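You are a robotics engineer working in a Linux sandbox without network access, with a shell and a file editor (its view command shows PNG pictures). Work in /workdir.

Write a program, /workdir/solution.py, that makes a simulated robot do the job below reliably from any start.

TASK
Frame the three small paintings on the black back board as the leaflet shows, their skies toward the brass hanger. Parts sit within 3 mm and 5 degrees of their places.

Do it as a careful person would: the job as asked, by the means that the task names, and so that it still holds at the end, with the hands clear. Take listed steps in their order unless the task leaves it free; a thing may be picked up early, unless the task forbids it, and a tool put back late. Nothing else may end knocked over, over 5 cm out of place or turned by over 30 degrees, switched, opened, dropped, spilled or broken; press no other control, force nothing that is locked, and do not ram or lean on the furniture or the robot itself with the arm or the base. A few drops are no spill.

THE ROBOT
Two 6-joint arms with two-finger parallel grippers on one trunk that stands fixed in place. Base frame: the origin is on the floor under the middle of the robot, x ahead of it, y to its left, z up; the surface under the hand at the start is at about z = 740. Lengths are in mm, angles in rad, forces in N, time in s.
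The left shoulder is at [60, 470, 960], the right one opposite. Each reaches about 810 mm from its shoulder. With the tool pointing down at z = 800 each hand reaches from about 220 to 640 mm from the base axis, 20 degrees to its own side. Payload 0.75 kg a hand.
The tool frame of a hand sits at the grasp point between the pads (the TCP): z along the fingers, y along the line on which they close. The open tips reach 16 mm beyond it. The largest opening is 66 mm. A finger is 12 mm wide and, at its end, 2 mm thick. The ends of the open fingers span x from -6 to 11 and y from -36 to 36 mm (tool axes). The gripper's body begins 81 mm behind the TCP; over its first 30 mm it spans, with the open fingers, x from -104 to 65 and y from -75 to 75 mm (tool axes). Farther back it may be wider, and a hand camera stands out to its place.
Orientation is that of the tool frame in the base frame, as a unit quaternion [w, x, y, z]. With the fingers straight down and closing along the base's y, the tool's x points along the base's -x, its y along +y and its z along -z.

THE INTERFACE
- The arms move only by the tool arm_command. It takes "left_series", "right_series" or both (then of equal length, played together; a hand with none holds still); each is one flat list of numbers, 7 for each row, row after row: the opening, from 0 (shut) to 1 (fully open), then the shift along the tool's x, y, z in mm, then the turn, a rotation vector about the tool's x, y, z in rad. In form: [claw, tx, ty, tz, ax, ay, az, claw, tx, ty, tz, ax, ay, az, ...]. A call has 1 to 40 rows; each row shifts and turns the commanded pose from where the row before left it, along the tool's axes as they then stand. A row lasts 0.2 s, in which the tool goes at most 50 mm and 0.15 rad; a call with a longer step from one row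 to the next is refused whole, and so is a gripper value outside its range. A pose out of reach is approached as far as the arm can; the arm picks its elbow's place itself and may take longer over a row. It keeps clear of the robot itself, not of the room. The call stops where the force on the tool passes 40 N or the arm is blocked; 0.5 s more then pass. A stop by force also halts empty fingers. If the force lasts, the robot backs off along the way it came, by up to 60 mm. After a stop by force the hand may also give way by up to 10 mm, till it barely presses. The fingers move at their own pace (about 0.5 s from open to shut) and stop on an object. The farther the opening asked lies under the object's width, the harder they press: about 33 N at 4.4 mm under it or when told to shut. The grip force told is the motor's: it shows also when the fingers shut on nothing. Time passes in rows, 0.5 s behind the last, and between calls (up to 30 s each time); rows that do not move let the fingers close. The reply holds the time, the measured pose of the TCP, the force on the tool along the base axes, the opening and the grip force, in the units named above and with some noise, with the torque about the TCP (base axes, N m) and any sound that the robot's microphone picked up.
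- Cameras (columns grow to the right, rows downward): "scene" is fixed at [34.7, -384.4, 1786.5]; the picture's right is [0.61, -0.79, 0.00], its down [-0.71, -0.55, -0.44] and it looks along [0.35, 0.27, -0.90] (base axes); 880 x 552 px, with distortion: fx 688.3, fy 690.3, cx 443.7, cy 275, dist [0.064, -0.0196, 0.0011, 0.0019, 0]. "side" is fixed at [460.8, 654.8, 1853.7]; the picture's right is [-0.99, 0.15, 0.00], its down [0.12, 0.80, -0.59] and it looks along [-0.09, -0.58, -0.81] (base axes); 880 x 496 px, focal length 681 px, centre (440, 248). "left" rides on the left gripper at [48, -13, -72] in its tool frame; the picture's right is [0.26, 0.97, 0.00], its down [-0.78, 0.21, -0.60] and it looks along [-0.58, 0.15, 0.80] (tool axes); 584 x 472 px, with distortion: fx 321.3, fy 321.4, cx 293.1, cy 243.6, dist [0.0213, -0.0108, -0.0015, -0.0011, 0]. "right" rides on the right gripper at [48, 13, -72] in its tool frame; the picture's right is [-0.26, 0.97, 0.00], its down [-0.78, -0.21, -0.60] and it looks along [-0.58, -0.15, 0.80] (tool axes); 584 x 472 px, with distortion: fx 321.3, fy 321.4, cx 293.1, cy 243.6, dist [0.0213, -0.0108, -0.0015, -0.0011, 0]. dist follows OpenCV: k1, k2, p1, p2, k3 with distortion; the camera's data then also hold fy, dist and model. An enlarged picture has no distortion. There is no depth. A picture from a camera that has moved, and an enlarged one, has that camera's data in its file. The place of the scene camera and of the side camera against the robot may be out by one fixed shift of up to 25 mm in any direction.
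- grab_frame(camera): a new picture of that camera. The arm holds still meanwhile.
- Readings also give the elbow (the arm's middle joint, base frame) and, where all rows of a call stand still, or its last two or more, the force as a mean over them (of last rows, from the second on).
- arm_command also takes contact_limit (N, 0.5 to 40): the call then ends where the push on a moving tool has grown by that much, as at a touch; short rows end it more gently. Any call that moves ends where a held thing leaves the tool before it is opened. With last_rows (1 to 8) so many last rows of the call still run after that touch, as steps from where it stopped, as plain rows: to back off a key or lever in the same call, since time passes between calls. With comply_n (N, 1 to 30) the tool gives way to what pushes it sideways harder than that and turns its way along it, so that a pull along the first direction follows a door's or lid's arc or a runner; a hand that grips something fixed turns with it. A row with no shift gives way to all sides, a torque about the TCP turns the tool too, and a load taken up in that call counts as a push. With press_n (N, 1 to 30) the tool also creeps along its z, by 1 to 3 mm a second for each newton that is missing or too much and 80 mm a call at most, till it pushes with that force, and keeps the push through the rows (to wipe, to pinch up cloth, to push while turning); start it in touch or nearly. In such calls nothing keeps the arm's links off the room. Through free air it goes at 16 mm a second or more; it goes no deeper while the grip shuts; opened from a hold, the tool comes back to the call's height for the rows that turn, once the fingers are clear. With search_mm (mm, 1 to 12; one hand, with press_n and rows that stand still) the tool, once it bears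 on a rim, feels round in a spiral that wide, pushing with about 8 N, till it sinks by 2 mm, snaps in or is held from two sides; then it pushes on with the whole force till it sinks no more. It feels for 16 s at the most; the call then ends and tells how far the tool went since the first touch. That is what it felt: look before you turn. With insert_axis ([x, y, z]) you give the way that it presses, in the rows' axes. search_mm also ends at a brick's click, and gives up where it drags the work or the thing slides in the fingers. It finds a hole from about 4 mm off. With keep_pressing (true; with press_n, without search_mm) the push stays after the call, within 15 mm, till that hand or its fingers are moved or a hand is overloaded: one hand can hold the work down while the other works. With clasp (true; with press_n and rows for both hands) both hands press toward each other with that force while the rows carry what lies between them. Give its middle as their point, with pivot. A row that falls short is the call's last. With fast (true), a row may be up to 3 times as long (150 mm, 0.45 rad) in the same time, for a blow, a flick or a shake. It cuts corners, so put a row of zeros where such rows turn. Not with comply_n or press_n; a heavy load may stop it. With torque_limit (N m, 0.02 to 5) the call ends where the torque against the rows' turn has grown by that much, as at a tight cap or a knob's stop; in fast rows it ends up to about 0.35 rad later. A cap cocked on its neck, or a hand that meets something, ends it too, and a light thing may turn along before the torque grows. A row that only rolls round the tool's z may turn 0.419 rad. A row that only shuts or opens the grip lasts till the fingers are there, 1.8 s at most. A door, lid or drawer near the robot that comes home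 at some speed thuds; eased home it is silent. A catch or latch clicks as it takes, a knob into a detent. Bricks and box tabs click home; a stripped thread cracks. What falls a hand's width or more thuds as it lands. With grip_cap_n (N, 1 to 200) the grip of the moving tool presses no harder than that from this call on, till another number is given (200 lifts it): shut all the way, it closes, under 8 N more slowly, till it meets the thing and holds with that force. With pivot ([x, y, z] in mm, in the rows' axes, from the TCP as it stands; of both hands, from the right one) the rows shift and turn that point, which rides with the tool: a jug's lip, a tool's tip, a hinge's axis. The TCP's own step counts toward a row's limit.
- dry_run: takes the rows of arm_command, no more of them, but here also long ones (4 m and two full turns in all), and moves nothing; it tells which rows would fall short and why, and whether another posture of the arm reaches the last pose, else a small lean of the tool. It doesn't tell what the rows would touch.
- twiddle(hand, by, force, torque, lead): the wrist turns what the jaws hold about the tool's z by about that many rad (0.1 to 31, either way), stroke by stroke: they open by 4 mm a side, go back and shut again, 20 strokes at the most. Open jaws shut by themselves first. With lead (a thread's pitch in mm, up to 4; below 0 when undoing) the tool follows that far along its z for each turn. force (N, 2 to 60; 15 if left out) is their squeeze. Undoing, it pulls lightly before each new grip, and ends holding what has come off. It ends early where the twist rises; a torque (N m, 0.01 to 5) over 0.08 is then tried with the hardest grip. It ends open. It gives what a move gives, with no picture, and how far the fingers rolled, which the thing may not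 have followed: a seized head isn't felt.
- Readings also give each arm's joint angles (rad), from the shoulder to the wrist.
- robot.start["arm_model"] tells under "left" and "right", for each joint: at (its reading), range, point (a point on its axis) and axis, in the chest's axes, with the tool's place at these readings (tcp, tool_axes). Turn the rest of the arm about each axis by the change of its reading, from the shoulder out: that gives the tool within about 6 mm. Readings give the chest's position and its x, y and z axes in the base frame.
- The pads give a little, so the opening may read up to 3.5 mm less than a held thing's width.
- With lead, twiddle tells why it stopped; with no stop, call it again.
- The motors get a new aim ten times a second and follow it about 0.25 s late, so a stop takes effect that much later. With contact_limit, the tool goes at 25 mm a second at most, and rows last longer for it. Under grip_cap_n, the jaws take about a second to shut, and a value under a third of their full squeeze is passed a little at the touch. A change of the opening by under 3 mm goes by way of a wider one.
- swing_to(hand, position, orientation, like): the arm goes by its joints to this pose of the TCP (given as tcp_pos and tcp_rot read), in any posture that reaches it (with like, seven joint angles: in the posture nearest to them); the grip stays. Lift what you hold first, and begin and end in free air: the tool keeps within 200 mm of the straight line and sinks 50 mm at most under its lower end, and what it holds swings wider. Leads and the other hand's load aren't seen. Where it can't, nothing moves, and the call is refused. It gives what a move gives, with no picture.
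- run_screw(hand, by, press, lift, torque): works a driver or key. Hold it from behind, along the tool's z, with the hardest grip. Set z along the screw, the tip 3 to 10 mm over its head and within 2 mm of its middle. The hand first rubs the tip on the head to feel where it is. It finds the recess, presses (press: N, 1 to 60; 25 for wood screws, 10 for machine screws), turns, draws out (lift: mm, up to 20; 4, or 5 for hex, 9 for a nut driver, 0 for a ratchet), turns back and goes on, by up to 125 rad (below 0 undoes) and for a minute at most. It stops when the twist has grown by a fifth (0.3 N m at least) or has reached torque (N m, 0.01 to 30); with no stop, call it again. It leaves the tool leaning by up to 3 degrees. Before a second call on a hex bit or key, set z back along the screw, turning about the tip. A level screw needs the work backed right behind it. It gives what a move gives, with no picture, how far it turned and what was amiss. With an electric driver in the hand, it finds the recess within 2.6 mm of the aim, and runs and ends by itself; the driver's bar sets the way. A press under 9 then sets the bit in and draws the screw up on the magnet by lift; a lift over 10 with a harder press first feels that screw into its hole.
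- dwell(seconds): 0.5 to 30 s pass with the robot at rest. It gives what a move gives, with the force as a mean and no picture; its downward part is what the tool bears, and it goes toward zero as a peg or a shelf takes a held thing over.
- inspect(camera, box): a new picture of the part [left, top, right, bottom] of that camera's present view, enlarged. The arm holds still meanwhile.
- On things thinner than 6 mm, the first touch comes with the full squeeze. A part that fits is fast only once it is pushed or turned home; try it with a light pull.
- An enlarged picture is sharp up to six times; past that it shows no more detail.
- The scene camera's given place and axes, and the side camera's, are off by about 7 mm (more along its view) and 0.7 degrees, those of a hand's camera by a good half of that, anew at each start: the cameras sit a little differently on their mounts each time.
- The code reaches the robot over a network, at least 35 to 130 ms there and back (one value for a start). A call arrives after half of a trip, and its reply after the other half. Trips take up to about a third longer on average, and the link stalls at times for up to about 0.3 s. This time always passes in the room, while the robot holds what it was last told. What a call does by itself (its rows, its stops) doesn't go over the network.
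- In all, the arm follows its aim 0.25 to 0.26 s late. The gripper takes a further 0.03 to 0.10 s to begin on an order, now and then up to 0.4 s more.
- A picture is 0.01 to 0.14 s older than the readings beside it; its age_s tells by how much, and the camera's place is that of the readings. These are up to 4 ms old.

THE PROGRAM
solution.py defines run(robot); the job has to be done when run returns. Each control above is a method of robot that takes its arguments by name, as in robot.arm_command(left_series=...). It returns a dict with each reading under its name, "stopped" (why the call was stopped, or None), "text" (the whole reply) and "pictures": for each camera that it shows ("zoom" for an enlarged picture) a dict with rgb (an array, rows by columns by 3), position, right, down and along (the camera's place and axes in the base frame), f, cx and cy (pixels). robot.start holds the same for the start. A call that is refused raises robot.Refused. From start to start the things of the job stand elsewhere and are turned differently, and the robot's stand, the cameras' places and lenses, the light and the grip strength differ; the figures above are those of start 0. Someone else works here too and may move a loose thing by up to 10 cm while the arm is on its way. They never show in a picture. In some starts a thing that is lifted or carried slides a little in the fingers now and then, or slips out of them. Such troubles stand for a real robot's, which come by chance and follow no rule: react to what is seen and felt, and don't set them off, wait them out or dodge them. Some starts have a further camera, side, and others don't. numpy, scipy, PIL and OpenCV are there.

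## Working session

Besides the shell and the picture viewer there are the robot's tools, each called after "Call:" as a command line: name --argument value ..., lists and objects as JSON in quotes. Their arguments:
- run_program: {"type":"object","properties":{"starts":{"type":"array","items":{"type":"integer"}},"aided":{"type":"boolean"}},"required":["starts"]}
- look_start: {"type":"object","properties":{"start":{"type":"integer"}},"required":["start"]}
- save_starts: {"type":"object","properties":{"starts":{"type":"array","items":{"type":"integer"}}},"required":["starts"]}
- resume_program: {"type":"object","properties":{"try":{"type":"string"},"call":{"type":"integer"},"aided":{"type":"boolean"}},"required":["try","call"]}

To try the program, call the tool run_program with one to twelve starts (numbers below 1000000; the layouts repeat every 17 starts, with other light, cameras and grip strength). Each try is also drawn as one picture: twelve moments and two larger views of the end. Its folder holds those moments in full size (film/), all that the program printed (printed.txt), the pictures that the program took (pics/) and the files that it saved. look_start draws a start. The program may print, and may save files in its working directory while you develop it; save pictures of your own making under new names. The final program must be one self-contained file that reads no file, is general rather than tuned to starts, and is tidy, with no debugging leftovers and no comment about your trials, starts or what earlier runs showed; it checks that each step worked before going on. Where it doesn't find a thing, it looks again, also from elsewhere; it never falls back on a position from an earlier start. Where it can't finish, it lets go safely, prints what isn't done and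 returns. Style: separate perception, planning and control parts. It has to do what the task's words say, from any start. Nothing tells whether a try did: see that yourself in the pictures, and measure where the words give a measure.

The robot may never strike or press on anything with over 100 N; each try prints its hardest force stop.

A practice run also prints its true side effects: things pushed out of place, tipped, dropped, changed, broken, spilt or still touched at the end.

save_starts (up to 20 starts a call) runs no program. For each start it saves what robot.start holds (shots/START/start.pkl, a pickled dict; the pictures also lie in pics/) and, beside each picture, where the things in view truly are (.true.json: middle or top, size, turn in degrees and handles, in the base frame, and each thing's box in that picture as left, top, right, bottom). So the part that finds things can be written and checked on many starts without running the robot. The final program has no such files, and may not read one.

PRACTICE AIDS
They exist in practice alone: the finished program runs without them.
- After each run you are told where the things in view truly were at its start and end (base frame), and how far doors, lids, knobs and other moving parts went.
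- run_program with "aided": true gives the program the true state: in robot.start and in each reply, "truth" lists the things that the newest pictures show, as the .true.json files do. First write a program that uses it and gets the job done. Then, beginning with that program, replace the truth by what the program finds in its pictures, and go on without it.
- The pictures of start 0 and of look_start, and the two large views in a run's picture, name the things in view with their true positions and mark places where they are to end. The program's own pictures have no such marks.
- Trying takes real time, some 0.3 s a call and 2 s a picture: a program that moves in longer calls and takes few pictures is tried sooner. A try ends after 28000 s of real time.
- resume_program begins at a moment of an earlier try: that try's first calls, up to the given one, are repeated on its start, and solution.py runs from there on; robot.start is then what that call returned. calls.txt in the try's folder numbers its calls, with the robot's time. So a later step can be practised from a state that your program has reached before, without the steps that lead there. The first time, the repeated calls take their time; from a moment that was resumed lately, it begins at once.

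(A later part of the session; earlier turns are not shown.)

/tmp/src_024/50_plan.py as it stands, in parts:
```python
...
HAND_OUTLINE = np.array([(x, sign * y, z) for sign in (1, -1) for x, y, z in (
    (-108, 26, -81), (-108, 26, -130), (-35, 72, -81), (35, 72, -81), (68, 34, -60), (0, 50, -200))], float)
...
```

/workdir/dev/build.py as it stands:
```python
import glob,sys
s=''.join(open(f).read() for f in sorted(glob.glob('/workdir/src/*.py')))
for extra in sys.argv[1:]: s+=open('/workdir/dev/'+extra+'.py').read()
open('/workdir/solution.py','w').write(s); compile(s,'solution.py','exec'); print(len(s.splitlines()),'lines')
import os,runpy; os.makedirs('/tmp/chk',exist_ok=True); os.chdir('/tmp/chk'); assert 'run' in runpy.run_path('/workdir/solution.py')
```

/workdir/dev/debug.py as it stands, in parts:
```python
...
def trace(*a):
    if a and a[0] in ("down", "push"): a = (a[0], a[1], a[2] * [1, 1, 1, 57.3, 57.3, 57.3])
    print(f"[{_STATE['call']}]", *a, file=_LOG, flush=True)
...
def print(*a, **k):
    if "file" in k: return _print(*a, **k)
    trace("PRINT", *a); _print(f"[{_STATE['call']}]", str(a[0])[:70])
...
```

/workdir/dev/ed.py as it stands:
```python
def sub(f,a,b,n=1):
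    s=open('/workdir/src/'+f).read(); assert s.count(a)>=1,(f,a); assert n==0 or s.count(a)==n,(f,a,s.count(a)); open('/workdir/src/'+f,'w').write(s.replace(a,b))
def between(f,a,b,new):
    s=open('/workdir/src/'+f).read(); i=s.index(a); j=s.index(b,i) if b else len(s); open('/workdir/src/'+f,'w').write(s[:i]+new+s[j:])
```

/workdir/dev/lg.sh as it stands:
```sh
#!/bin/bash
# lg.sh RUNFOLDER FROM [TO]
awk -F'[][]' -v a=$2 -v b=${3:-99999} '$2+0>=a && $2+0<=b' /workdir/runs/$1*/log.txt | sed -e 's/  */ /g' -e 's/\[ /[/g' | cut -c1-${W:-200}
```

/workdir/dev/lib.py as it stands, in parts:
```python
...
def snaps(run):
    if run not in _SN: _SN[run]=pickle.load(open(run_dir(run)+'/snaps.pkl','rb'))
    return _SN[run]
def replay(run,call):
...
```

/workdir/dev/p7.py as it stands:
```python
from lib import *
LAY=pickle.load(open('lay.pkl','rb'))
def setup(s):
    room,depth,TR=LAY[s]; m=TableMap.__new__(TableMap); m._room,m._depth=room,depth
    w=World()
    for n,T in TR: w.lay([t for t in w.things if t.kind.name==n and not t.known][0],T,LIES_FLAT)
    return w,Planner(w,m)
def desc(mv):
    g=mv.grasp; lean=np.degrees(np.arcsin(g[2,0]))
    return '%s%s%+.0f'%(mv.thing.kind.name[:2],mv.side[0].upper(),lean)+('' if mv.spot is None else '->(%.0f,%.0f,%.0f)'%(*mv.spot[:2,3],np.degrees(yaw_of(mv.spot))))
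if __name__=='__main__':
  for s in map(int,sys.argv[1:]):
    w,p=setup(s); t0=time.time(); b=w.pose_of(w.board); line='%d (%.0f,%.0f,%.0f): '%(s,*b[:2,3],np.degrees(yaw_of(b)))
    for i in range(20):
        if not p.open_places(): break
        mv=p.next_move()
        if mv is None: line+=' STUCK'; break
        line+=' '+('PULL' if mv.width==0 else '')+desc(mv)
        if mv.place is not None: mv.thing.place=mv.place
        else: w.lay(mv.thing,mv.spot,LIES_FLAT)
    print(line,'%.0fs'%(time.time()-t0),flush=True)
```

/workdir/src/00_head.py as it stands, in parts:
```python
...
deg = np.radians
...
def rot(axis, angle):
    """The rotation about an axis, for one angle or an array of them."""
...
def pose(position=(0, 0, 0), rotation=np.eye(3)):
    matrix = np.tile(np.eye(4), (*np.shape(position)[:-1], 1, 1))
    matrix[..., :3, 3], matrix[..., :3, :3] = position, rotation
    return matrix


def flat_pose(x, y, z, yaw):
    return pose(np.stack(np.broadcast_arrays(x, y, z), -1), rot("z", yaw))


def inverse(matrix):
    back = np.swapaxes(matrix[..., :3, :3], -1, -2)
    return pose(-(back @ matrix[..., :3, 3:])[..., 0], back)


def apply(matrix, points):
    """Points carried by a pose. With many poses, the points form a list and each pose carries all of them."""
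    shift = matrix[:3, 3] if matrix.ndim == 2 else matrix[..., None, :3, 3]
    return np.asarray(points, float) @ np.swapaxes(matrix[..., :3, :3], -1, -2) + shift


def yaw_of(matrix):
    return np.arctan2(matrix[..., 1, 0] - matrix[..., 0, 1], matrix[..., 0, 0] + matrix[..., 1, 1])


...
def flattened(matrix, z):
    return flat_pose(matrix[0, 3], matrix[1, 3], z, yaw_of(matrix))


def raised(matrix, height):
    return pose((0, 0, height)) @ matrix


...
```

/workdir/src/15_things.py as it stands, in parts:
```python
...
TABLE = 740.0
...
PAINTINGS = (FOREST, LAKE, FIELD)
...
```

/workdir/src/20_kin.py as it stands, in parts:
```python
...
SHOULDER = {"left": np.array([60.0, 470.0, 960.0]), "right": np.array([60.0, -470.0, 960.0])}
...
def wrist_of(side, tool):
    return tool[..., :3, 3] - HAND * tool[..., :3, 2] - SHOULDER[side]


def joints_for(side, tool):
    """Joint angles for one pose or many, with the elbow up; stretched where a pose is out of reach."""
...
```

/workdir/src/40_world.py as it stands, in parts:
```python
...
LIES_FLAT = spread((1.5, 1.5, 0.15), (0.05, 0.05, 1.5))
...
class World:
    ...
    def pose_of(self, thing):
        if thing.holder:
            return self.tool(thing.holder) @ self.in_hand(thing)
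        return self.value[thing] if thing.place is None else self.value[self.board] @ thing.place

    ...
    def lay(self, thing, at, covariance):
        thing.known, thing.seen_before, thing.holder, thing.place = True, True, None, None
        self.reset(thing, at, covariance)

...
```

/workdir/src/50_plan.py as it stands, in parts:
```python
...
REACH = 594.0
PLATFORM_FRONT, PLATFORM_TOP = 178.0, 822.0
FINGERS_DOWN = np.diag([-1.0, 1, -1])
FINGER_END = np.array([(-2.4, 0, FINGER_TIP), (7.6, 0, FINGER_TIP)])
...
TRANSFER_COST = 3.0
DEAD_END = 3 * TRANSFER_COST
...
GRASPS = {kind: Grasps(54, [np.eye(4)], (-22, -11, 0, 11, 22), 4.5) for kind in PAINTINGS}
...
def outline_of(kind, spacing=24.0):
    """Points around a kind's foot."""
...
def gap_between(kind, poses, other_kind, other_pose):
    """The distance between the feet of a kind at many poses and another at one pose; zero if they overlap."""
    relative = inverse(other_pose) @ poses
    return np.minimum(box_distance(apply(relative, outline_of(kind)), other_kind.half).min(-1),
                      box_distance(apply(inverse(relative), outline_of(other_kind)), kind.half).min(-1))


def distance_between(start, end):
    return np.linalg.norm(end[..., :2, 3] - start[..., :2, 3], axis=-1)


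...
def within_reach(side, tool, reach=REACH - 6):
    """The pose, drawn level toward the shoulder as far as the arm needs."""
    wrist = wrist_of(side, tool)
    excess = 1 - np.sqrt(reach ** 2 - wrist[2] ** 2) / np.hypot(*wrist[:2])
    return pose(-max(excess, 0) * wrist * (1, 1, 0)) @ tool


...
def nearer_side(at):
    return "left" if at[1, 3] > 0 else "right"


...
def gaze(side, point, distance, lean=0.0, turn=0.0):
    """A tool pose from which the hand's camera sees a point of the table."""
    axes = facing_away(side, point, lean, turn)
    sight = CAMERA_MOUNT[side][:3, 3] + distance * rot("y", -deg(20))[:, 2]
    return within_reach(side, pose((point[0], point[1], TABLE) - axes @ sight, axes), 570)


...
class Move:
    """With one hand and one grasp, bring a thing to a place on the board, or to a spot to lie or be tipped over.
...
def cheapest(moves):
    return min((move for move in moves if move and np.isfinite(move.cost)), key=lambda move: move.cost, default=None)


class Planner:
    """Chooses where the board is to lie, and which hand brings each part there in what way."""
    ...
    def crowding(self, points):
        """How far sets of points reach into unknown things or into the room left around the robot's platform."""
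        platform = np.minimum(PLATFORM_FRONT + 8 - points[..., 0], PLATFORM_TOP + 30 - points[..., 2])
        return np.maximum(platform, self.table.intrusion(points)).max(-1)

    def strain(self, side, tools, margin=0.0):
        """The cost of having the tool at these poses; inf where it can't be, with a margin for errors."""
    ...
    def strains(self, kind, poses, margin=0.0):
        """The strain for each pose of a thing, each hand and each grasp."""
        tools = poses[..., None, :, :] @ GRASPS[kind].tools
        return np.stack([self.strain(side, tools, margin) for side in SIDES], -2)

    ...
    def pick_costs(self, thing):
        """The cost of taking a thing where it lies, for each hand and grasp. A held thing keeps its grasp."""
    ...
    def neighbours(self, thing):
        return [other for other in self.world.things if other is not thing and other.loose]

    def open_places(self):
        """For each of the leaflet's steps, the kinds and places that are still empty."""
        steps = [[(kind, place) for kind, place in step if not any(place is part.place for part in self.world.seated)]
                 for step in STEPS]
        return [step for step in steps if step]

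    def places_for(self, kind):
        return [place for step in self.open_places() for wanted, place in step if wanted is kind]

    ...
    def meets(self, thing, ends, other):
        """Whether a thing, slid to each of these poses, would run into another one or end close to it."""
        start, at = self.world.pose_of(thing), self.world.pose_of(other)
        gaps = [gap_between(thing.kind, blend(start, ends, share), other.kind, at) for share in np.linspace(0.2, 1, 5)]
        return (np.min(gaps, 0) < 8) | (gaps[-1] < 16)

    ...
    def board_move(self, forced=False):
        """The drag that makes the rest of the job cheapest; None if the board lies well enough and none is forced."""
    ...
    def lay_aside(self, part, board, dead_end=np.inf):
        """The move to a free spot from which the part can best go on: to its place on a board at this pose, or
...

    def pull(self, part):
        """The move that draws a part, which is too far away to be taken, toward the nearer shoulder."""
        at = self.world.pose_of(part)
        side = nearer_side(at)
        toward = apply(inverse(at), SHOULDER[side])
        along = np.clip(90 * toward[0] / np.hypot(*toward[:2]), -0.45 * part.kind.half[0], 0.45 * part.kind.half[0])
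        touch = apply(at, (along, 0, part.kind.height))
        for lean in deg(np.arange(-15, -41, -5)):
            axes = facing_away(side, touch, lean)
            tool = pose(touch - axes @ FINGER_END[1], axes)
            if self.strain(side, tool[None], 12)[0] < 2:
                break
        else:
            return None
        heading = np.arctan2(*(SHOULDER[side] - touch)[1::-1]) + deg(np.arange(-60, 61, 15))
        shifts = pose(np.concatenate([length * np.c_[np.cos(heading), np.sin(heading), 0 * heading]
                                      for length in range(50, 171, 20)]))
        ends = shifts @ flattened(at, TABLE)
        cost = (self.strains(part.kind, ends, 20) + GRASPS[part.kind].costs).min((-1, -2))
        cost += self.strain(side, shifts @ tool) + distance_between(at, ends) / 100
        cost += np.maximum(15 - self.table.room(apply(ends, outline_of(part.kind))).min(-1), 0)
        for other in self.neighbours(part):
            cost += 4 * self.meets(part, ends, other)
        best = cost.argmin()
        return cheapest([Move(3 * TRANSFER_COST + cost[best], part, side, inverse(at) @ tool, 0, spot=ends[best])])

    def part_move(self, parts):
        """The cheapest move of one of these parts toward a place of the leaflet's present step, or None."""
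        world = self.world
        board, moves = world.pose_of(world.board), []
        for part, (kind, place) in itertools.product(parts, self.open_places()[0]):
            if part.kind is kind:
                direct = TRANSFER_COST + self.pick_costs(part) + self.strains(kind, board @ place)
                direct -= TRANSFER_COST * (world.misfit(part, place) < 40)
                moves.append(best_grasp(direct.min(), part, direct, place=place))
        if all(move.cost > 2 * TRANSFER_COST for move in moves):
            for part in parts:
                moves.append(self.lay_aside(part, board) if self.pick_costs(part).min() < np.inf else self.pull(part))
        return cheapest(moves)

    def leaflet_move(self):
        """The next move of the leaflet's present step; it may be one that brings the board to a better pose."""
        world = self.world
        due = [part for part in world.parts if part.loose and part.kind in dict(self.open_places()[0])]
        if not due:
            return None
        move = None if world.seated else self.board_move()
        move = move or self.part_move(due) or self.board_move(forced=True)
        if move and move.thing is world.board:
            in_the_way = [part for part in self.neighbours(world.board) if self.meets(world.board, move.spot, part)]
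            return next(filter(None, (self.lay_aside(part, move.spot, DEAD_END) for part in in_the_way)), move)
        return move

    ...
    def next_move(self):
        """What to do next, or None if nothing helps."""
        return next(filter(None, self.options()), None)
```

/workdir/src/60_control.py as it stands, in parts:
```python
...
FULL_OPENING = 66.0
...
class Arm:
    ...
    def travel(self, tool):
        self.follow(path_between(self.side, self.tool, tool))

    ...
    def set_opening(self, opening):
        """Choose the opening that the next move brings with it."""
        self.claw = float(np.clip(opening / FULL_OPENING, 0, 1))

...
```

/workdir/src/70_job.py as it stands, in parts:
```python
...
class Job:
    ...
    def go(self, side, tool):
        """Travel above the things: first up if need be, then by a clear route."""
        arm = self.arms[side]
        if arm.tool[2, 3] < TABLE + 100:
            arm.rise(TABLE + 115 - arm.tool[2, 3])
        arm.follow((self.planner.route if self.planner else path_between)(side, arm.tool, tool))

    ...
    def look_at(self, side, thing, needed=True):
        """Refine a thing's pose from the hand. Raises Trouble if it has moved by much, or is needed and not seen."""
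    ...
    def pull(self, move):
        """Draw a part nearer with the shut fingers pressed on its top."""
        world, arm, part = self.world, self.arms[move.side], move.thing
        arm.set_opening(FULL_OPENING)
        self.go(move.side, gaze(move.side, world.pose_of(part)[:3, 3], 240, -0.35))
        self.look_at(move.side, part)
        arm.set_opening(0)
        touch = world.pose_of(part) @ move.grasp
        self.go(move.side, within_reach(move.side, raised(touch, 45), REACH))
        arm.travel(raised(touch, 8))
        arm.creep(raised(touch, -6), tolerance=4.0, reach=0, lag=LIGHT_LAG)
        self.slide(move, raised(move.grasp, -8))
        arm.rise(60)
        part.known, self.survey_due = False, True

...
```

```bash
cd /workdir/dev; cat > /tmp/e.py <<'EOF'
from ed import *
between('50_plan.py','    def pull(self, part):','    def part_move(self, parts):','''    def pull(self, part):
        """The move that draws a part, which can't be taken where it lies, toward a shoulder or off the platform."""
        at = self.world.pose_of(part)
        side = nearer_side(at)
        inward = np.arctan2(*(SHOULDER[side] - at[:3, 3])[1::-1])
        return cheapest([self.draw(part, side, inward, np.pi), self.draw(part, side, 0.0, 0.0)])

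    def draw(self, part, side, heading, roll):
        """The move that draws a part roughly along a heading, with the hand leaning that way and rolled as given.

        The fingers press near the leading end, so that the part follows, and near the trailing side, lest it tip.
        """
        at, room = self.world.pose_of(part), 0.45 * part.kind.half
        way = rot("z", heading - yaw_of(at))[:2, 0]
        touch = apply(at, (*np.clip(way * (90, -6), -room, room), part.kind.height))
        for lean in deg(np.arange(15, 41, 5)):
            axes = rot("z", heading) @ FINGERS_DOWN @ rot("y", lean) @ rot("z", roll)
            tool = pose(touch - axes @ FINGER_END[(FINGER_END @ axes[2]).argmin()], axes)
            if self.strain(side, tool[None], 12)[0] < 2:
                break
        else:
            return None
        ways = rot("z", heading + deg(np.arange(-60, 61, 15)))[..., 0]
        shifts = pose(np.concatenate([length * ways for length in range(50, 171, 20)]))
        ends = shifts @ flattened(at, TABLE)
        cost = (self.strains(part.kind, ends, 20) + GRASPS[part.kind].costs).min((-1, -2))
        cost += self.strain(side, shifts @ tool) + distance_between(at, ends) / 100
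        cost += np.maximum(15 - self.table.room(apply(ends, outline_of(part.kind))).min(-1), 0)
        for other in self.neighbours(part):
            cost += 4 * self.meets(part, ends, other)
        best = cost.argmin()
        return Move(3 * TRANSFER_COST + cost[best], part, side, inverse(at) @ tool, 0, spot=ends[best])

''')
sub('70_job.py','''        """Draw a part nearer with the shut fingers pressed on its top."""
        world, arm, part = self.world, self.arms[move.side], move.thing
        arm.set_opening(FULL_OPENING)
        self.go(move.side, gaze(move.side, world.pose_of(part)[:3, 3], 240, -0.35))
        self.look_at(move.side, part)
        arm.set_opening(0)
        touch = world.pose_of(part) @ move.grasp
        self.go(move.side, within_reach(move.side, raised(touch, 45), REACH))
''','''        """Draw a part over the table with the shut fingers pressed on its top."""
        world, arm, part = self.world, self.arms[move.side], move.thing
        arm.set_opening(FULL_OPENING)
        self.go(move.side, within_reach(move.side, world.pose_of(part) @ move.grasp @ pose((0, 0, -130))))
        self.look_at(move.side, part)
        arm.set_opening(0)
        touch = world.pose_of(part) @ move.grasp
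        arm.travel(within_reach(move.side, raised(touch, 45), REACH))
''')
EOF
python3 /tmp/e.py 2>&1 || PYTHONPATH=. python3 /tmp/e.py; grep -h "MOVE" ../runs/0[23]*/log.txt | awk '{for(i=1;i<=NF;i++) if($i=="cost" && $(i+1)>=9) print}' | head -30; W=170 ./lg.sh 032_start63 0 | grep -E "MOVE|PRINT" | head -40
```

```text
Traceback (most recent call last):
  File "/tmp/e.py", line 1, in <module>
    from ed import *
ModuleNotFoundError: No module named 'ed'
[34] MOVE back board right lean 0 off 0 cost 33.8 (array([380., -60.]), np.float64(-90.0))
[61] MOVE back board right lean 22 off -70 cost 26.1 (array([ 520., -220.]), np.float64(-15.0))
[172] MOVE field painting left lean -25 off 21 cost 10.4 (array([588.51, 333.45]), np.float64(112.0))
[200] MOVE field painting left lean 10 off 4 cost 9.0 (array([465.,  15.]), np.float64(90.0))
[276] MOVE forest painting left lean -30 off 1 cost 10.5 (array([558.97, 239.39]), np.float64(66.0))
[28] MOVE back board right lean 0 off 0 cost 13.3 (array([400., -40.]), np.float64(-105.0))
[64] MOVE back board right lean 0 off -70 cost 16.5 (array([420., -40.]), np.float64(0.0))
[374] MOVE short moulding right lean 18 off -35 cost 9.1 (array([ 565., -260.]), np.float64(90.0))
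[384] MOVE short moulding right lean -25 off -16 cost 9.2 (array([ 565., -260.]), np.float64(90.0))
[409] MOVE short moulding right lean 25 off -21 cost 9.6 (array([ 565., -260.]), np.float64(90.0))
[419] MOVE short moulding right lean -25 off -16 cost 10.1 (array([ 565., -260.]), np.float64(90.0))
[440] MOVE short moulding right lean 25 off -21 cost 10.4 (array([ 565., -260.]), np.float64(90.0))
[450] MOVE short moulding right lean -25 off -16 cost 10.9 (array([ 565., -260.]), np.float64(90.0))
[474] MOVE short moulding right lean 25 off -21 cost 11.2 (array([ 565., -260.]), np.float64(90.0))
[484] MOVE short moulding right lean -18 off -30 cost 10.1 (array([ 565., -260.]), np.float64(90.0))
[29] MOVE back board right lean 12 off 70 cost 14.1 (array([460.,   0.]), np.float64(-120.0))
[111] MOVE back board right lean 0 off 70 cost 13.7 (array([400., -20.]), np.float64(180.0))
[30] MOVE back board right lean 0 off -70 cost 24.2 (array([ 460., -200.]), np.float64(0.0))
[71] MOVE lake painting left lean 18 off 5 cost 9.9 (array([390.,  90.]), np.float64(-158.0))
[158] MOVE forest painting left lean 10 off -15 cost 10.1 (array([390.,  90.]), np.float64(23.0))
[246] MOVE field painting left lean 18 off 16 cost 10.9 (array([365., 115.]), np.float64(90.0))
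[29] MOVE back board right lean 12 off 70 cost 15.6 (array([480.,  20.]), np.float64(-105.0))
[70] MOVE back board right lean 12 off 70 cost 13.9 (array([460.,   0.]), np.float64(-120.0))
[419] MOVE short moulding right lean 18 off -35 cost 12.7 (array([ 540., -285.]), np.float64(68.0))
[442] MOVE short moulding right lean -25 off -16 cost 12.7 (array([ 540., -285.]), np.float64(68.0))
[113] MOVE short moulding right lean 0 off -3 cost 15.0 (array([ 490., -385.]), np.float64(180.0))
[59] MOVE back board right lean 0 off 70 cost 17.2 (array([400., -80.]), np.float64(0.0))
[218] MOVE field painting left lean -35 off -23 cost 12.2 (array([660.74, 290.11]), np.float64(24.0))
[243] MOVE field painting left lean 18 off -16 cost 9.2 (array([315.,  90.]), np.float64(90.0))
[28] MOVE back board right lean 0 off -70 cost 19.1 (array([ 460., -180.]), np.float64(-15.0))
[27] MOVE long moulding right lean 0 off 3 cost 6.5 (array([265., -260.]), np.float64(-90.0))
[60] MOVE back board right lean 0 off -70 cost 8.8 (array([360., -20.]), np.float64(0.0))
[80] MOVE lake painting left lean -10 off -1 cost 3.4 place
[126] MOVE forest painting left lean 10 off 15 cost 3.9 place
[173] MOVE field painting left lean 10 off 15 cost 4.1 place
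[219] MOVE long moulding right lean 0 off 3 cost 3.0 place
[271] MOVE long moulding right lean 10 off 26 cost 3.9 place
[275] PRINT Setback: the long moulding is not where it was seen.
[286] MOVE long moulding right lean 0 off -3 cost 9.1 (array([265., -285.]), np.float64(-90.0))
[310] PRINT Setback: the fingers did not get down around the long moulding.
[320] MOVE long moulding right lean 0 off 3 cost 9.3 (array([265., -285.]), np.float64(-90.0))
[343] PRINT Setback: the fingers did not get down around the long moulding.
[354] MOVE long moulding right lean 0 off -25 cost 9.6 (array([265., -285.]), np.float64(-90.0))
[378] PRINT Setback: the fingers did not get down around the long moulding.
[388] MOVE long moulding right lean 0 off -19 cost 9.7 (array([265., -285.]), np.float64(-90.0))
[410] PRINT Setback: the fingers did not get down around the long moulding.
[421] MOVE long moulding right lean 0 off -3 cost 10.2 (array([265., -285.]), np.float64(-90.0))
[444] PRINT Setback: the fingers did not get down around the long moulding.
[454] MOVE long moulding right lean 0 off -41 cost 10.4 (array([265., -285.]), np.float64(-90.0))
[476] PRINT Setback: the fingers did not get down around the long moulding.
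[487] MOVE long moulding right lean 0 off -47 cost 10.5 (array([265., -285.]), np.float64(-90.0))
[510] PRINT Setback: the fingers did not get down around the long moulding.
[520] MOVE long moulding right lean 0 off 3 cost 10.5 (array([265., -285.]), np.float64(-90.0))
[542] PRINT Setback: the fingers did not get down around the long moulding.
[553] MOVE long moulding right lean 0 off -25 cost 11.0 (array([265., -285.]), np.float64(-90.0))
[576] PRINT Setback: the fingers did not get down around the long moulding.
[586] MOVE long moulding right lean 0 off -19 cost 11.1 (array([265., -285.]), np.float64(-90.0))
[608] PRINT Setback: the fingers did not get down around the long moulding.
[619] MOVE long moulding right lean 0 off -3 cost 11.4 (array([265., -285.]), np.float64(-90.0))
[641] PRINT Setback: the fingers did not get down around the long moulding.
[646] PRINT Not done, these parts are not in place: long moulding, short moulding, short moulding
```

```bash
cd /workdir/dev; grep -n "def draw" ../src/50_plan.py; cat > p9.py <<'EOF'
from p7 import *
w0,p0=setup(17+63%17)
sn=snaps('032_start63'); call=max(c for c in sn if c<=286)
e,w,pic=replay('032_start63',call); p=Planner(w,p0.table)
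for t in w.things: print(t.kind.name,t.known,t.place is not None,w.pose_of(t)[:3,3].round(),np.degrees(yaw_of(w.pose_of(t))).round())
line=''
for i in range(10):
    if not p.open_places(): break
    mv=p.next_move()
    if mv is None: line+=' STUCK'; break
    line+=' '+('PULL' if mv.width==0 else '')+desc(mv)
    if mv.width==0: print(w.pose_of(mv.thing)@mv.grasp, mv.grasp[:3,3])
    if mv.place is not None: mv.thing.place=mv.place
    else: w.lay(mv.thing,mv.spot,LIES_FLAT)
print(line)
EOF
python3 p9.py; (time python3 p7.py $(seq 17 33)) 2>&1
```

```text
372:    def draw(self, part, side, heading, roll):
back board True False [368. -23. 740.] 1.0
forest painting True True [298. -23. 751.] 91.0
lake painting True True [368. -23. 751.] 91.0
field painting True True [438. -22. 751.] 91.0
long moulding True True [368. -96. 751.] 1.0
long moulding False False [ 262. -260.  740.] -90.0
short moulding True False [ 448. -176.  740.] 27.0
short moulding True False [ 319. -274.  740.] 89.0
 STUCK
17 (421,-138,-70):  foL+0->(365,40,23) foR+10 laL+0->(365,40,-158) laR+10 fiL+18->(365,40,-158) fiR+10 loR+0 loR+0 shR+0 shR+0 12s
18 (497,-87,-5):  baR+0->(460,-40,60) fiL+10 laL-18 foL+18->(315,140,90) foR+25 loR+0 loR-10 shR+0 shR+0->(315,40,-90) shL-10 8s
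19 (435,-130,-90):  laR+0 fiL+0->(265,40,90) fiR+0 foL+0->(290,40,45) foR+0 loR+0 loR+0 shR+0 PULLshR-20->(514,-171,101) shR+10 5s
20 (515,6,-172):  loL+0->(315,240,-90) baL+12->(400,0,180) fiL+0 laL-10 foL+18 loL+0 loR+0 shR+0 shR+25 12s
21 (519,-79,-112):  loR+0->(340,-385,-90) baR+0->(360,-80,-90) foL+0 laL+18 fiL+10->(315,140,-90) fiR+25 loR+0 loR+0 shR+0 shR+10 11s
22 (544,-167,22):  baR+0->(460,-200,0) laL+0->(390,90,-158) laR+18 foL+10->(390,90,23) foR+18 fiL+18->(390,90,23) fiR+18 loR+0 loR+18 shR+0 shR+10 9s
23 (509,-47,-85):  baR+12->(480,20,-105) foL-10 laL+10 fiL+25 loL+0 loR+18 shR+0 shR+0->(340,15,68) shL+0 7s
24 (528,-23,-97):  loR+0->(290,-310,90) baR+12->(440,0,-120) foL-10 laL-10 fiL+18 loR-10 loR+10 shR+0 shR-10->(340,90,68) shL+0 13s
25 (515,-70,-85):  loR+0->(290,-260,-90) baR+0->(400,-20,180) fiL+0 laL+10 foL+18 loR+0 loR-10 shR+0 shR-18 13s
26 (479,-100,-97):  loR+0->(290,-260,-67) baR+0->(380,0,0) foL+0 laL+0 fiL-10 loR+0 loR+0->(340,-460,135) loR-18 shR+0 shR+18 16s
27 (499,-87,-86):  baR+0->(460,-100,-90) laL+0->(315,140,90) laR+25 foL+0->(465,140,-135) foL+25 PULLfiL-35->(658,292,24) fiL+18->(390,115,45) fiR+25 loR+0 loR+10 shR+0 shR+18 13s
28 (506,-137,15):  baR+0->(460,-180,-15) laL+0->(390,15,-90) laR+10 foL+0->(390,15,-90) foR+10 PULLfiL-20->(497,144,-150) fiL+0->(390,15,90) fiR+10 loR+0 loR+0 shR+0 shR+0 14s
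29 (467,2,5):  loR+0->(265,-210,-90) baR+0->(440,0,45) fiL-10 laL-10 foL+18 loR-10 loR+18 shR+0 shR-10->(290,65,68) shL-10 19s
30 (521,-10,-178):  laL+0->(340,290,0) baL+12->(400,100,105) laL+0 fiL+0 foL+10 loL-10 loR+10 shR+10 shR+0->(340,-110,-67) shL-18 13s
31 (576,-31,-8):  shR-10->(615,-460,23) baR+22->(520,-220,-15) laL+10->(465,15,90) laR+18 PULLfiL-25->(586,339,112) fiL+10->(465,15,90) fiR+18 baR+0->(520,-200,-15) baR+0->(520,-220,-15) baR+0->(520,-200,-15) baR+0->(520,-220,-15) baR+0->(520,-200,-15) baR+0->(520,-220,-15) baR+0->(520,-200,-15) baR+0->(520,-220,-15) baR+0->(520,-200,-15) baR+0->(520,-220,-15) baR+0->(520,-200,-15) baR+0->(520,-220,-15) baR+0->(520,-200,-15) 44s
32 (479,-41,-75):  loR+0->(565,-310,-113) baR-12->(400,-40,0) foL-10 laL+10 fiL+25 loR+0 loR+10 shR+0 shR+18 12s
33 (462,-90,-75):  baR+0->(440,20,-120) foL+0 laL+10 fiL+10 loR-10 loR+10 shR+0 shR+0->(265,-35,90) shL+0 11s

real	3m51.694s
user	3m44.870s
sys	0m6.323s
```

```bash
cd /workdir/dev; cat > p10.py <<'EOF'
from p7 import *
w,p=setup(31)
for t in w.things: print(t.kind.name,w.pose_of(t)[:3,3].round(),np.degrees(yaw_of(w.pose_of(t))).round())
for i in range(7):
    mv=p.next_move()
    if mv.place is not None: mv.thing.place=mv.place
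    else: w.lay(mv.thing,mv.spot,LIES_FLAT)
f=w.parts[0]; print(p.pick_costs(f).min(1), p.pull(f), p.lay_aside(f,w.pose_of(w.board)))
at=w.pose_of(f); side='left'; inward=np.arctan2(*(SHOULDER[side]-at[:3,3])[1::-1])
room=0.45*f.kind.half
way = rot("z", inward - yaw_of(at))[:2, 0]
touch = apply(at, (*np.clip(way * (90, -6), -room, room), f.kind.height)); print(way,touch)
for lean in deg(np.arange(15, 51, 5)):
    axes = rot("z", inward) @ FINGERS_DOWN @ rot("y", lean) @ rot("z", np.pi)
    tool = pose(touch - axes @ FINGER_END[(FINGER_END @ axes[2]).argmin()], axes)
    print(np.degrees(lean),p.strain(side, tool[None], 12),np.linalg.norm(wrist_of(side,tool)),joints_for(side,tool),p.crowding(apply(tool[None],HAND_OUTLINE)))
print(p.strains(f.kind,w.pose_of(w.board)@p.places_for(f.kind)[0]).min(1))
EOF
python3 p10.py
```

```text
back board [576. -31. 740.] -8.0
forest painting [676. 188. 740.] 66.0
lake painting [549. 214. 740.] -171.0
field painting [716. 349. 740.] 112.0
long moulding [365. -70. 740.] -99.0
long moulding [ 480. -419.  740.] -176.0
short moulding [ 591. -231.  740.] 30.0
short moulding [ 473. -353.  740.] 179.0
[inf inf] None None
[0.01 1.  ] [681.86 186.42 758.  ]
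14.999999999999998 [inf] 635.1254405706844 [ 0.43  1.36  0.2   0.    1.32 -0.  ] [0.]
20.0 [inf] 616.9657224067201 [ 0.43  1.37  0.2   0.    1.23 -0.  ] [0.]
25.0 [inf] 599.3590060479187 [ 0.43  1.24  0.49  0.    0.98 -0.  ] [0.]
29.999999999999996 [inf] 582.495370407215 [ 0.43  1.12  0.75  0.    0.75 -0.  ] [0.]
35.0 [0.43] 566.5750611843561 [ 0.43  1.05  0.92  0.    0.56 -0.  ] [0.]
40.0 [0.06] 551.8059200235205 [ 0.43  1.01  1.05  0.    0.38 -0.  ] [0.]
45.0 [inf] 538.3994661471459 [ 0.43  0.99  1.15  0.01  0.22 -0.01] [0.]
50.0 [inf] 526.565447264906 [ 0.43  0.97  1.23  0.02  0.07 -0.02] [0.]
[inf  0.]
```

```bash
cd /workdir/dev; cat > /tmp/e.py <<'EOF'
from ed import *
between('50_plan.py','    def pull(self, part):','    def part_move(self, parts):','''    def pull(self, part):
        """The move that draws a part, which can't be taken where it lies, toward a shoulder or off the platform.

        The hand leans the way it goes. The fingers press near the part's leading end, so that it follows them,
        and well behind its leading side, so that it does not tip. One pull may not be enough.
        """
        at, half = self.world.pose_of(part), part.kind.half
        side = nearer_side(at)
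        inward = np.arctan2(*(SHOULDER[side] - at[:3, 3])[1::-1])
        heading, roll = (0.0, 0.0) if at[0, 3] < PLATFORM_FRONT + 150 else (inward, np.pi)
        way = rot("z", heading - yaw_of(at))[:2, 0]
        touch = apply(at, (*np.clip(way * (90, half[1] - 17), -0.45 * half, 0.45 * half), part.kind.height))
        for lean in deg(np.arange(15, 43, 2.5)):
            axes = rot("z", heading) @ FINGERS_DOWN @ rot("y", lean) @ rot("z", roll)
            tool = pose(touch - axes @ FINGER_END[(FINGER_END @ axes[2]).argmin()], axes)
            if self.strain(side, tool[None], 12)[0] < 2:
                break
        else:
            return None
        lengths, veers = (grid.ravel() for grid in np.meshgrid(np.arange(30, 171, 20), deg(np.arange(-60, 61, 15))))
        shifts = pose(lengths[:, None] * rot("z", heading + veers)[..., 0])
        ends = shifts @ flattened(at, TABLE)
        cost = (self.strains(part.kind, ends, 20) + GRASPS[part.kind].costs).min((-1, -2))
        cost = np.minimum(cost, 2 * DEAD_END - lengths * np.cos(veers) / 20)
        cost += self.strain(side, shifts @ tool) + lengths / 100
        cost += np.maximum(15 - self.table.room(apply(ends, outline_of(part.kind))).min(-1), 0)
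        for other in self.neighbours(part):
            cost += 4 * self.meets(part, ends, other)
        best = cost.argmin()
        return cheapest([Move(3 * TRANSFER_COST + cost[best], part, side, inverse(at) @ tool, 0, spot=ends[best])])

''')
sub('50_plan.py','''        move = move or self.part_move(due) or self.board_move(forced=True)
''','''        move = move or self.part_move(due)
        if not move and any(self.pick_costs(part).min() < np.inf for part in due):
            move = self.board_move(forced=True)
''')
EOF
PYTHONPATH=. python3 /tmp/e.py; sed -i 's/call=max(c for c in sn if c<=286)/call=max(c for c in sn if c<=318)/' p9.py; python3 p9.py; python3 p7.py 19 27 28 31
```

```text
back board True False [367. -23. 740.] 0.0
forest painting True True [297. -23. 751.] 90.0
lake painting True True [367. -23. 751.] 90.0
field painting True True [437. -22. 751.] 90.0
long moulding True True [368. -96. 751.] 0.0
long moulding True False [ 221. -297.  740.] -89.0
short moulding True False [ 448. -176.  740.] 27.0
short moulding True False [ 319. -274.  740.] 89.0
[[  -0.97   -0.     -0.26  217.42]
 [   0.      1.      0.   -299.35]
 [   0.26    0.     -0.97  776.34]
 [   0.      0.      0.      1.  ]] [ 2.06 -3.25 36.29]
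 PULLloR+15->(264,-322,-89) loR+10 shR+0 shR+10
19 (435,-130,-90):  laR+0 fiL+0->(265,40,90) fiR+0 foL+0->(290,40,45) foR+0 loR+0 loR+0 shR+0 PULLshR-20->(514,-171,101) shR+10 5s
27 (499,-87,-86):  baR+0->(460,-100,-90) laL+0->(315,140,90) laR+25 foL+0->(465,140,-135) foL+25 PULLfiL-30->(597,234,24) fiL+10->(390,115,45) fiR+25 loR+0 loR+10 shR+0 shR+18 13s
28 (506,-137,15):  baR+0->(460,-180,-15) laL+0->(390,15,-90) laR+10 foL+0->(390,15,-90) foR+10 PULLfiL-15->(497,144,-150) fiL+0->(390,15,90) fiR+10 loR+0 loR+0 shR+0 shR+0 14s
31 (576,-31,-8):  shR-10->(615,-460,23) baR+22->(520,-220,-15) laL+10->(465,15,90) laR+18 PULLfiL-22->(586,339,112) fiL+10->(465,15,90) fiR+18 PULLfoL-28->(558,242,66) foL+10->(465,40,68) foR+18 loR+0 loR+0 shR+0 shR+10 14s
```

```bash
cd /workdir/dev; cat > p11.py <<'EOF'
from p7 import *
rng=np.random.default_rng(0); n=0; pulls=0
for s in range(17,34):
    w,p=setup(s)
    for part in w.parts:
        at0=w.pose_of(part).copy()
        for k in range(14):
            a=rng.uniform(0,2*np.pi); r=rng.uniform(60,100)
            at=flat_pose(at0[0,3]+r*np.cos(a),at0[1,3]+r*np.sin(a),TABLE,yaw_of(at0)+rng.uniform(-.4,.4))
            if p.table.room(apply(at,outline_of(part.kind))).min()<1: continue
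            if min(gap_between(part.kind,at[None],o.kind,w.pose_of(o))[0] for o in p.neighbours(part))<3: continue
            n+=1; w.lay(part,at,LIES_FLAT); seq=[]
            for i in range(4):
                if p.pick_costs(part).min()<np.inf: break
                mv=p.pull(part)
                if mv is None: seq.append('NONE'); break
                seq.append(desc(mv)+' %.0f'%mv.cost); w.lay(part,mv.spot,LIES_FLAT)
            pulls+=bool(seq)
            if len(seq)>1 or 'NONE' in seq: print(s,part.kind.name,at0[:2,3].round(),at[:2,3].round(),np.degrees(yaw_of(at)).round(),seq,flush=True)
        w.lay(part,at0,LIES_FLAT)
print(n,pulls)
EOF
time python3 p11.py
```

```text
22 field painting [674. 256.] [760. 218.] -179.0 ['NONE']
27 field painting [698. 190.] [791. 167.] 3.0 ['NONE']
27 field painting [698. 190.] [754. 247.] 26.0 ['fiL-40->(628,133,26) 24', 'fiL-20->(564,246,26) 10']
27 field painting [698. 190.] [767. 247.] 22.0 ['NONE']
31 forest painting [676. 188.] [740. 243.] 66.0 ['foL-38->(659,202,66) 25', 'foL-20->(559,247,66) 14']
706 42
real	0m4.308s
user	0m4.416s
sys	0m0.052s
```

```bash
cd /workdir; python3 dev/build.py debug; awk 'length>120' src/*.py
```

```text
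2221 lines
```

Call:
run_program --starts '[63,31,27,19]' --aided true

```text
start 63: the program ran to its end; ended at 802 s after 506 calls; force stops 0; side effects: none; picture: runs/035_start63/film.png
truly, at the start (base frame, mm): back board middle [466.0, 15.0, 750.0], turned 5.0 degrees; forest painting middle [608.0, 204.0, 749.0], turned 105.0 degrees; lake painting middle [407.0, 195.0, 749.0], turned 77.0 degrees; field painting middle [519.0, 321.0, 749.0], turned -151.0 degrees; long frame moulding middle [277.0, -11.0, 751.0], turned -89.0 degrees; long frame moulding middle [489.0, -388.0, 751.0], turned -10.0 degrees; short frame moulding middle [317.0, -274.0, 751.0], turned 89.0 degrees; short frame moulding middle [446.0, -177.0, 751.0], turned 27.0 degrees
truly, at the end (base frame, mm): back board middle [437.0, 6.0, 750.0], turned 39.0 degrees; forest painting middle [391.0, -47.0, 760.0], turned 38.0 degrees; lake painting middle [445.0, -3.0, 760.0], turned 38.0 degrees; field painting middle [500.0, 40.0, 760.0], turned 39.0 degrees; long frame moulding middle [400.0, 54.0, 762.0], turned -142.0 degrees; long frame moulding middle [490.0, -61.0, 762.0], turned 39.0 degrees; short frame moulding middle [541.0, 72.0, 762.0], turned 128.0 degrees; short frame moulding middle [350.0, -80.0, 762.0], turned -51.0 degrees; grooved ledge middle [335.0, -715.0, 748.0], turned -88.0 degrees; square collar middle [425.0, -650.0, 753.0], turned -97.0 degrees; square collar middle [425.0, -715.0, 753.0], turned -83.0 degrees; easel post middle [525.0, -675.0, 851.0], turned -90.0 degrees; easel post middle [525.0, -745.0, 851.0], turned -90.0 degrees
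[125] Setback: the field painting is not where it was seen.
[189] Setback: the field painting is not where it was seen.
[506] The triptych is framed.

start 31: the program ran to its end; ended at 1006 s after 642 calls; force stops 0; side effects: none; picture: runs/035_start31/film.png
truly, at the start (base frame, mm): back board middle [578.0, -18.0, 750.0], turned -8.0 degrees; forest painting middle [676.0, 188.0, 749.0], turned -24.0 degrees; lake painting middle [549.0, 214.0, 749.0], turned 99.0 degrees; field painting middle [716.0, 349.0, 749.0], turned 22.0 degrees; long frame moulding middle [365.0, -70.0, 751.0], turned -99.0 degrees; long frame moulding middle [480.0, -419.0, 751.0], turned -176.0 degrees; short frame moulding middle [591.0, -231.0, 751.0], turned 30.0 degrees; short frame moulding middle [473.0, -353.0, 751.0], turned 179.0 degrees
truly, at the end (base frame, mm): back board middle [522.0, -202.0, 750.0], turned -13.0 degrees; forest painting middle [451.0, -199.0, 760.0], turned -13.0 degrees; lake painting middle [519.0, -214.0, 760.0], turned -13.0 degrees; field painting middle [587.0, -230.0, 760.0], turned -13.0 degrees; long frame moulding middle [503.0, -285.0, 762.0], turned -13.0 degrees; long frame moulding middle [536.0, -143.0, 762.0], turned 167.0 degrees; short frame moulding middle [638.0, -242.0, 762.0], turned 77.0 degrees; short frame moulding middle [400.0, -187.0, 762.0], turned -103.0 degrees; grooved ledge middle [435.0, -715.0, 748.0], turned -88.0 degrees
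[365] Setback: the right arm was stopped: stopped in row 11 (right hand): th
[642] The triptych is framed.

start 27: the program ran to its end; ended at 1177 s after 713 calls; force stops 0; side effects: none; picture: runs/035_start27/film.png
truly, at the start (base frame, mm): back board middle [512.0, -86.0, 750.0], turned -86.0 degrees; forest painting middle [503.0, 112.0, 749.0], turned 79.0 degrees; lake painting middle [443.0, 262.0, 749.0], turned -51.0 degrees; field painting middle [698.0, 190.0, 749.0], turned -66.0 degrees; long frame moulding middle [342.0, -80.0, 751.0], turned -87.0 degrees; long frame moulding middle [559.0, -489.0, 751.0], turned 34.0 degrees; short frame moulding middle [468.0, -288.0, 751.0], turned 9.0 degrees; short frame moulding middle [434.0, -373.0, 751.0], turned 2.0 degrees
truly, at the end (base frame, mm): back board middle [481.0, -99.0, 750.0], turned -92.0 degrees; forest painting middle [471.0, -28.0, 760.0], turned -92.0 degrees; lake painting middle [468.0, -98.0, 760.0], turned -92.0 degrees; field painting middle [466.0, -168.0, 760.0], turned -92.0 degrees; long frame moulding middle [395.0, -96.0, 762.0], turned -92.0 degrees; long frame moulding middle [541.0, -101.0, 762.0], turned 88.0 degrees; short frame moulding middle [473.0, 24.0, 762.0], turned 178.0 degrees; short frame moulding middle [464.0, -220.0, 762.0], turned -2.0 degrees; grooved ledge middle [385.0, -765.0, 748.0], turned -88.0 degrees; square collar middle [475.0, -700.0, 753.0], turned -97.0 degrees; square collar middle [475.0, -765.0, 753.0], turned -83.0 degrees
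[32] Setback: the back board is not where it was seen.
[489] Setback: the right arm was stopped: stopped in row 3 (right hand): the
[498] Setback: the short moulding has moved.
[713] The triptych is framed.

start 19: the program ran to its end; ended at 823 s after 541 calls; force stops 0; side effects: none; picture: runs/035_start19/film.png
truly, at the start (base frame, mm): back board middle [448.0, -130.0, 750.0], turned -90.0 degrees; forest painting middle [434.0, 77.0, 749.0], turned -90.0 degrees; lake painting middle [282.0, 50.0, 749.0], turned -44.0 degrees; field painting middle [356.0, 188.0, 749.0], turned 23.0 degrees; long frame moulding middle [260.0, -175.0, 751.0], turned -100.0 degrees; long frame moulding middle [403.0, -514.0, 751.0], turned -167.0 degrees; short frame moulding middle [589.0, -121.0, 751.0], turned 101.0 degrees; short frame moulding middle [501.0, -426.0, 751.0], turned -5.0 degrees; leaflet middle [754.0, -213.0, 873.0], turned -95.0 degrees
truly, at the end (base frame, mm): back board middle [447.0, -130.0, 750.0], turned -90.0 degrees; forest painting middle [435.0, -60.0, 760.0], turned -90.0 degrees; lake painting middle [434.0, -130.0, 760.0], turned -90.0 degrees; field painting middle [434.0, -200.0, 760.0], turned -90.0 degrees; long frame moulding middle [507.0, -130.0, 762.0], turned 90.0 degrees; long frame moulding middle [361.0, -130.0, 762.0], turned -90.0 degrees; short frame moulding middle [435.0, -8.0, 762.0], turned 180.0 degrees; short frame moulding middle [433.0, -252.0, 762.0], turned 0.0 degrees; grooved ledge middle [335.0, -815.0, 748.0], turned -88.0 degrees; square collar middle [425.0, -750.0, 753.0], turned -97.0 degrees; square collar middle [425.0, -815.0, 753.0], turned -83.0 degrees; easel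 post middle [525.0, -775.0, 851.0], turned -90.0 degrees; easel post middle [525.0, -845.0, 851.0], turned -90.0 degrees
[184] Setback: the left arm was stopped: stopped in row 3 (left hand): the h
[438] Setback: the short moulding has moved.
[541] The triptych is framed.
```

```bash
cd /workdir; ls runs | tail -5; for s in 63 31 27 19; do echo == $s; W=150 dev/lg.sh 035_start$s 0 | grep -E "MOVE|PRINT|STOPPED"; done
```

```text
034_start63
035_start19
035_start27
035_start31
035_start63
== 63
[27] MOVE long moulding right lean 0 off 3 cost 6.4 (array([265., -210.]), np.float64(-90.0))
[60] MOVE back board right lean 0 off -70 cost 12.6 (array([440., 0.]), np.float64(45.0))
[80] MOVE lake painting left lean -10 off 10 cost 3.7 place
[122] MOVE field painting left lean -10 off 10 cost 3.8 place
[125] PRINT Setback: the field painting is not where it was seen.
[137] MOVE forest painting left lean -18 off 0 cost 4.1 place
[186] MOVE field painting left lean -18 off 0 cost 4.3 place
[189] PRINT Setback: the field painting is not where it was seen.
[200] MOVE field painting left lean -10 off 21 cost 5.0 place
[244] MOVE long moulding right lean -10 off 1 cost 3.4 place
[300] MOVE long moulding right lean 10 off 26 cost 3.7 place
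[357] MOVE short moulding right lean 0 off 3 cost 3.0 place
[413] MOVE short moulding right lean 0 off 3 cost 7.7 (array([265., -135.]), np.float64(90.0))
[450] MOVE short moulding left lean -18 off 15 cost 4.2 place
[506] PRINT The triptych is framed.
== 31
[29] MOVE short moulding right lean 0 off -12 cost 6.8 (array([615., -460.]), np.float64(23.0))
[64] MOVE back board right lean 22 off -70 cost 26.5 (array([520., -220.]), np.float64(-15.0))
[88] MOVE lake painting left lean 10 off 15 cost 9.3 (array([465., 15.]), np.float64(90.0))
[130] MOVE lake painting right lean 18 off -16 cost 4.4 place
[181] MOVE field painting left lean -22 off 21 cost 10.4 (array([588.4 , 337.53]), np.float64(112.0))
[209] MOVE field painting left lean 10 off 15 cost 9.4 (array([465., 15.]), np.float64(90.0))
[236] MOVE field painting right lean 18 off -16 cost 4.4 place
[286] MOVE forest painting left lean -27 off 0 cost 10.5 (array([558.8 , 239.99]), np.float64(66.0))
[313] MOVE forest painting left lean 10 off 4 cost 9.1 (array([465., 40.]), np.float64(68.0))
[342] MOVE forest painting right lean 18 off -16 cost 4.5 place
[365] STOPPED stopped in row 11 (right hand): the held thing left the tool; the commanded pose is now the measured one t: 637.9
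[365] PRINT Setback: the right arm was stopped: stopped in row 11 (right hand): the held thing left the tool; the commanded pose is now the measured o
[377] MOVE forest painting right lean -10 off 1 cost 3.4 place
[426] MOVE long moulding right lean 0 off 3 cost 3.0 place
[478] MOVE long moulding right lean 0 off 19 cost 3.2 place
[527] MOVE short moulding right lean 0 off 3 cost 3.0 place
[590] MOVE short moulding right lean 10 off -19 cost 4.5 place
[642] PRINT The triptych is framed.
== 27
[28] MOVE back board right lean 0 off 70 cost 22.4 (array([460., -100.]), np.float64(-90.0))
[32] PRINT Setback: the back board is not where it was seen.
[46] MOVE back board right lean 0 off 70 cost 22.9 (array([460., -100.]), np.float64(-90.0))
[69] MOVE lake painting left lean 0 off 3 cost 8.7 (array([315., 140.]), np.float64(90.0))
[105] MOVE lake painting right lean 25 off -17 cost 5.1 place
[157] MOVE forest painting left lean 0 off 3 cost 9.0 (array([315., 140.]), np.float64(90.0))
[196] MOVE forest painting right lean 25 off -17 cost 5.1 place
[252] MOVE field painting left lean -30 off -22 cost 11.0 (array([597.3 , 231.72]), np.float64(24.0))
[278] MOVE field painting left lean 10 off -15 cost 10.0 (array([390., 115.]), np.float64(45.0))
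[311] MOVE field painting right lean 25 off -17 cost 5.2 place
[366] MOVE long moulding right lean 0 off 3 cost 3.0 place
[422] MOVE long moulding right lean 10 off -26 cost 3.6 place
[467] MOVE short moulding right lean 0 off 3 cost 3.0 place
[489] STOPPED stopped in row 3 (right hand): the held thing left the tool; the commanded pose is now the measured one t: 852.2
[489] PRINT Setback: the right arm was stopped: stopped in row 3 (right hand): the held thing left the tool; the commanded pose is now the measured on
[496] MOVE short moulding right lean 0 off -3 cost 6.1 (array([440., -285.]), np.float64(180.0))
[498] PRINT Setback: the short moulding has moved.
[505] MOVE short moulding right lean 0 off 18 cost 6.7 (array([465., -285.]), np.float64(180.0))
[542] MOVE short moulding right lean 0 off -18 cost 3.9 (array([465., -435.]), np.float64(180.0))
[583] MOVE short moulding right lean 0 off 3 cost 3.0 place
[639] MOVE short moulding right lean 18 off 20 cost 5.5 place
[713] PRINT The triptych is framed.
== 19
[28] MOVE lake painting right lean 0 off 3 cost 3.1 place
[74] MOVE field painting left lean 0 off 3 cost 6.4 (array([265., 40.]), np.float64(90.0))
[111] MOVE field painting right lean 0 off 3 cost 3.0 place
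[163] MOVE forest painting left lean 25 off -28 cost 6.5 place
[184] STOPPED stopped in row 3 (left hand): the held thing left the tool; the commanded pose is now the measured one t: 311.5
[184] PRINT Setback: the left arm was stopped: stopped in row 3 (left hand): the held thing left the tool; the commanded pose is now the measured one.
[196] MOVE forest painting left lean 0 off 3 cost 6.5 (array([265., 40.]), np.float64(90.0))
[228] MOVE forest painting right lean 0 off 3 cost 3.0 place
[279] MOVE long moulding right lean 0 off 3 cost 3.0 place
[331] MOVE long moulding right lean 10 off -26 cost 4.0 place
[385] MOVE short moulding right lean 0 off 3 cost 3.0 place
[434] MOVE short moulding right lean 18 off -35 cost 9.8 (array([565., -285.]), np.float64(90.0))
[438] PRINT Setback: the short moulding has moved.
[447] MOVE short moulding right lean -18 off -30 cost 9.6 (array([565., -285.]), np.float64(90.0))
[476] MOVE short moulding right lean 10 off 4 cost 3.5 place
[541] PRINT The triptych is framed.
```

```bash
cd /workdir; cat > dev/edge.py <<'EOF'

# dev harness: shove the part nearest to the platform against the table's edge, then let the planner fetch it back
_STAGE = [0, None]
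def _enext(s):
    w = s.world
    if _STAGE[1] is None: _STAGE[1] = min(w.parts, key=lambda t: w.pose_of(t)[0, 3])
    part = _STAGE[1]; at = w.pose_of(part)
    trace("STATE", part.kind.name, part.known, part.kind is part.kind.upright, at[:3, 3].round(), np.degrees(yaw_of(at)).round(), s.pick_costs(part).min())
    if _STAGE[0] == 0 and s.pick_costs(part).min() < np.inf:
        mv = s.pull(part); back = at @ mv.grasp
        back = pose((2 * (at[0, 3] - apply(back, FINGER_END[0])[0]) if part.kind not in PAINTINGS else 0, 0, 0)) @ back
        mv.grasp = inverse(at) @ back
        low = apply(at, outline_of(part.kind))[:, 0].min()
        mv.spot = pose((max(200 - low, 216 - at[0, 3]), 0, 0)) @ flattened(at, TABLE)
        _STATE["shoves"] = _STATE.get("shoves", 0) + 1
        return mv if _STATE["shoves"] < 3 else None
    _STAGE[0] = max(_STAGE[0], 1)
    if _STAGE[0] == 1:
        if s.pick_costs(part).min() == np.inf: return s.pull(part)
        _STAGE[0] = 2
        return s.lay_aside(part, w.pose_of(w.board), DEAD_END)
    return None
Planner.next_move = _enext
EOF
python3 dev/build.py debug edge
```

```text
2244 lines
```

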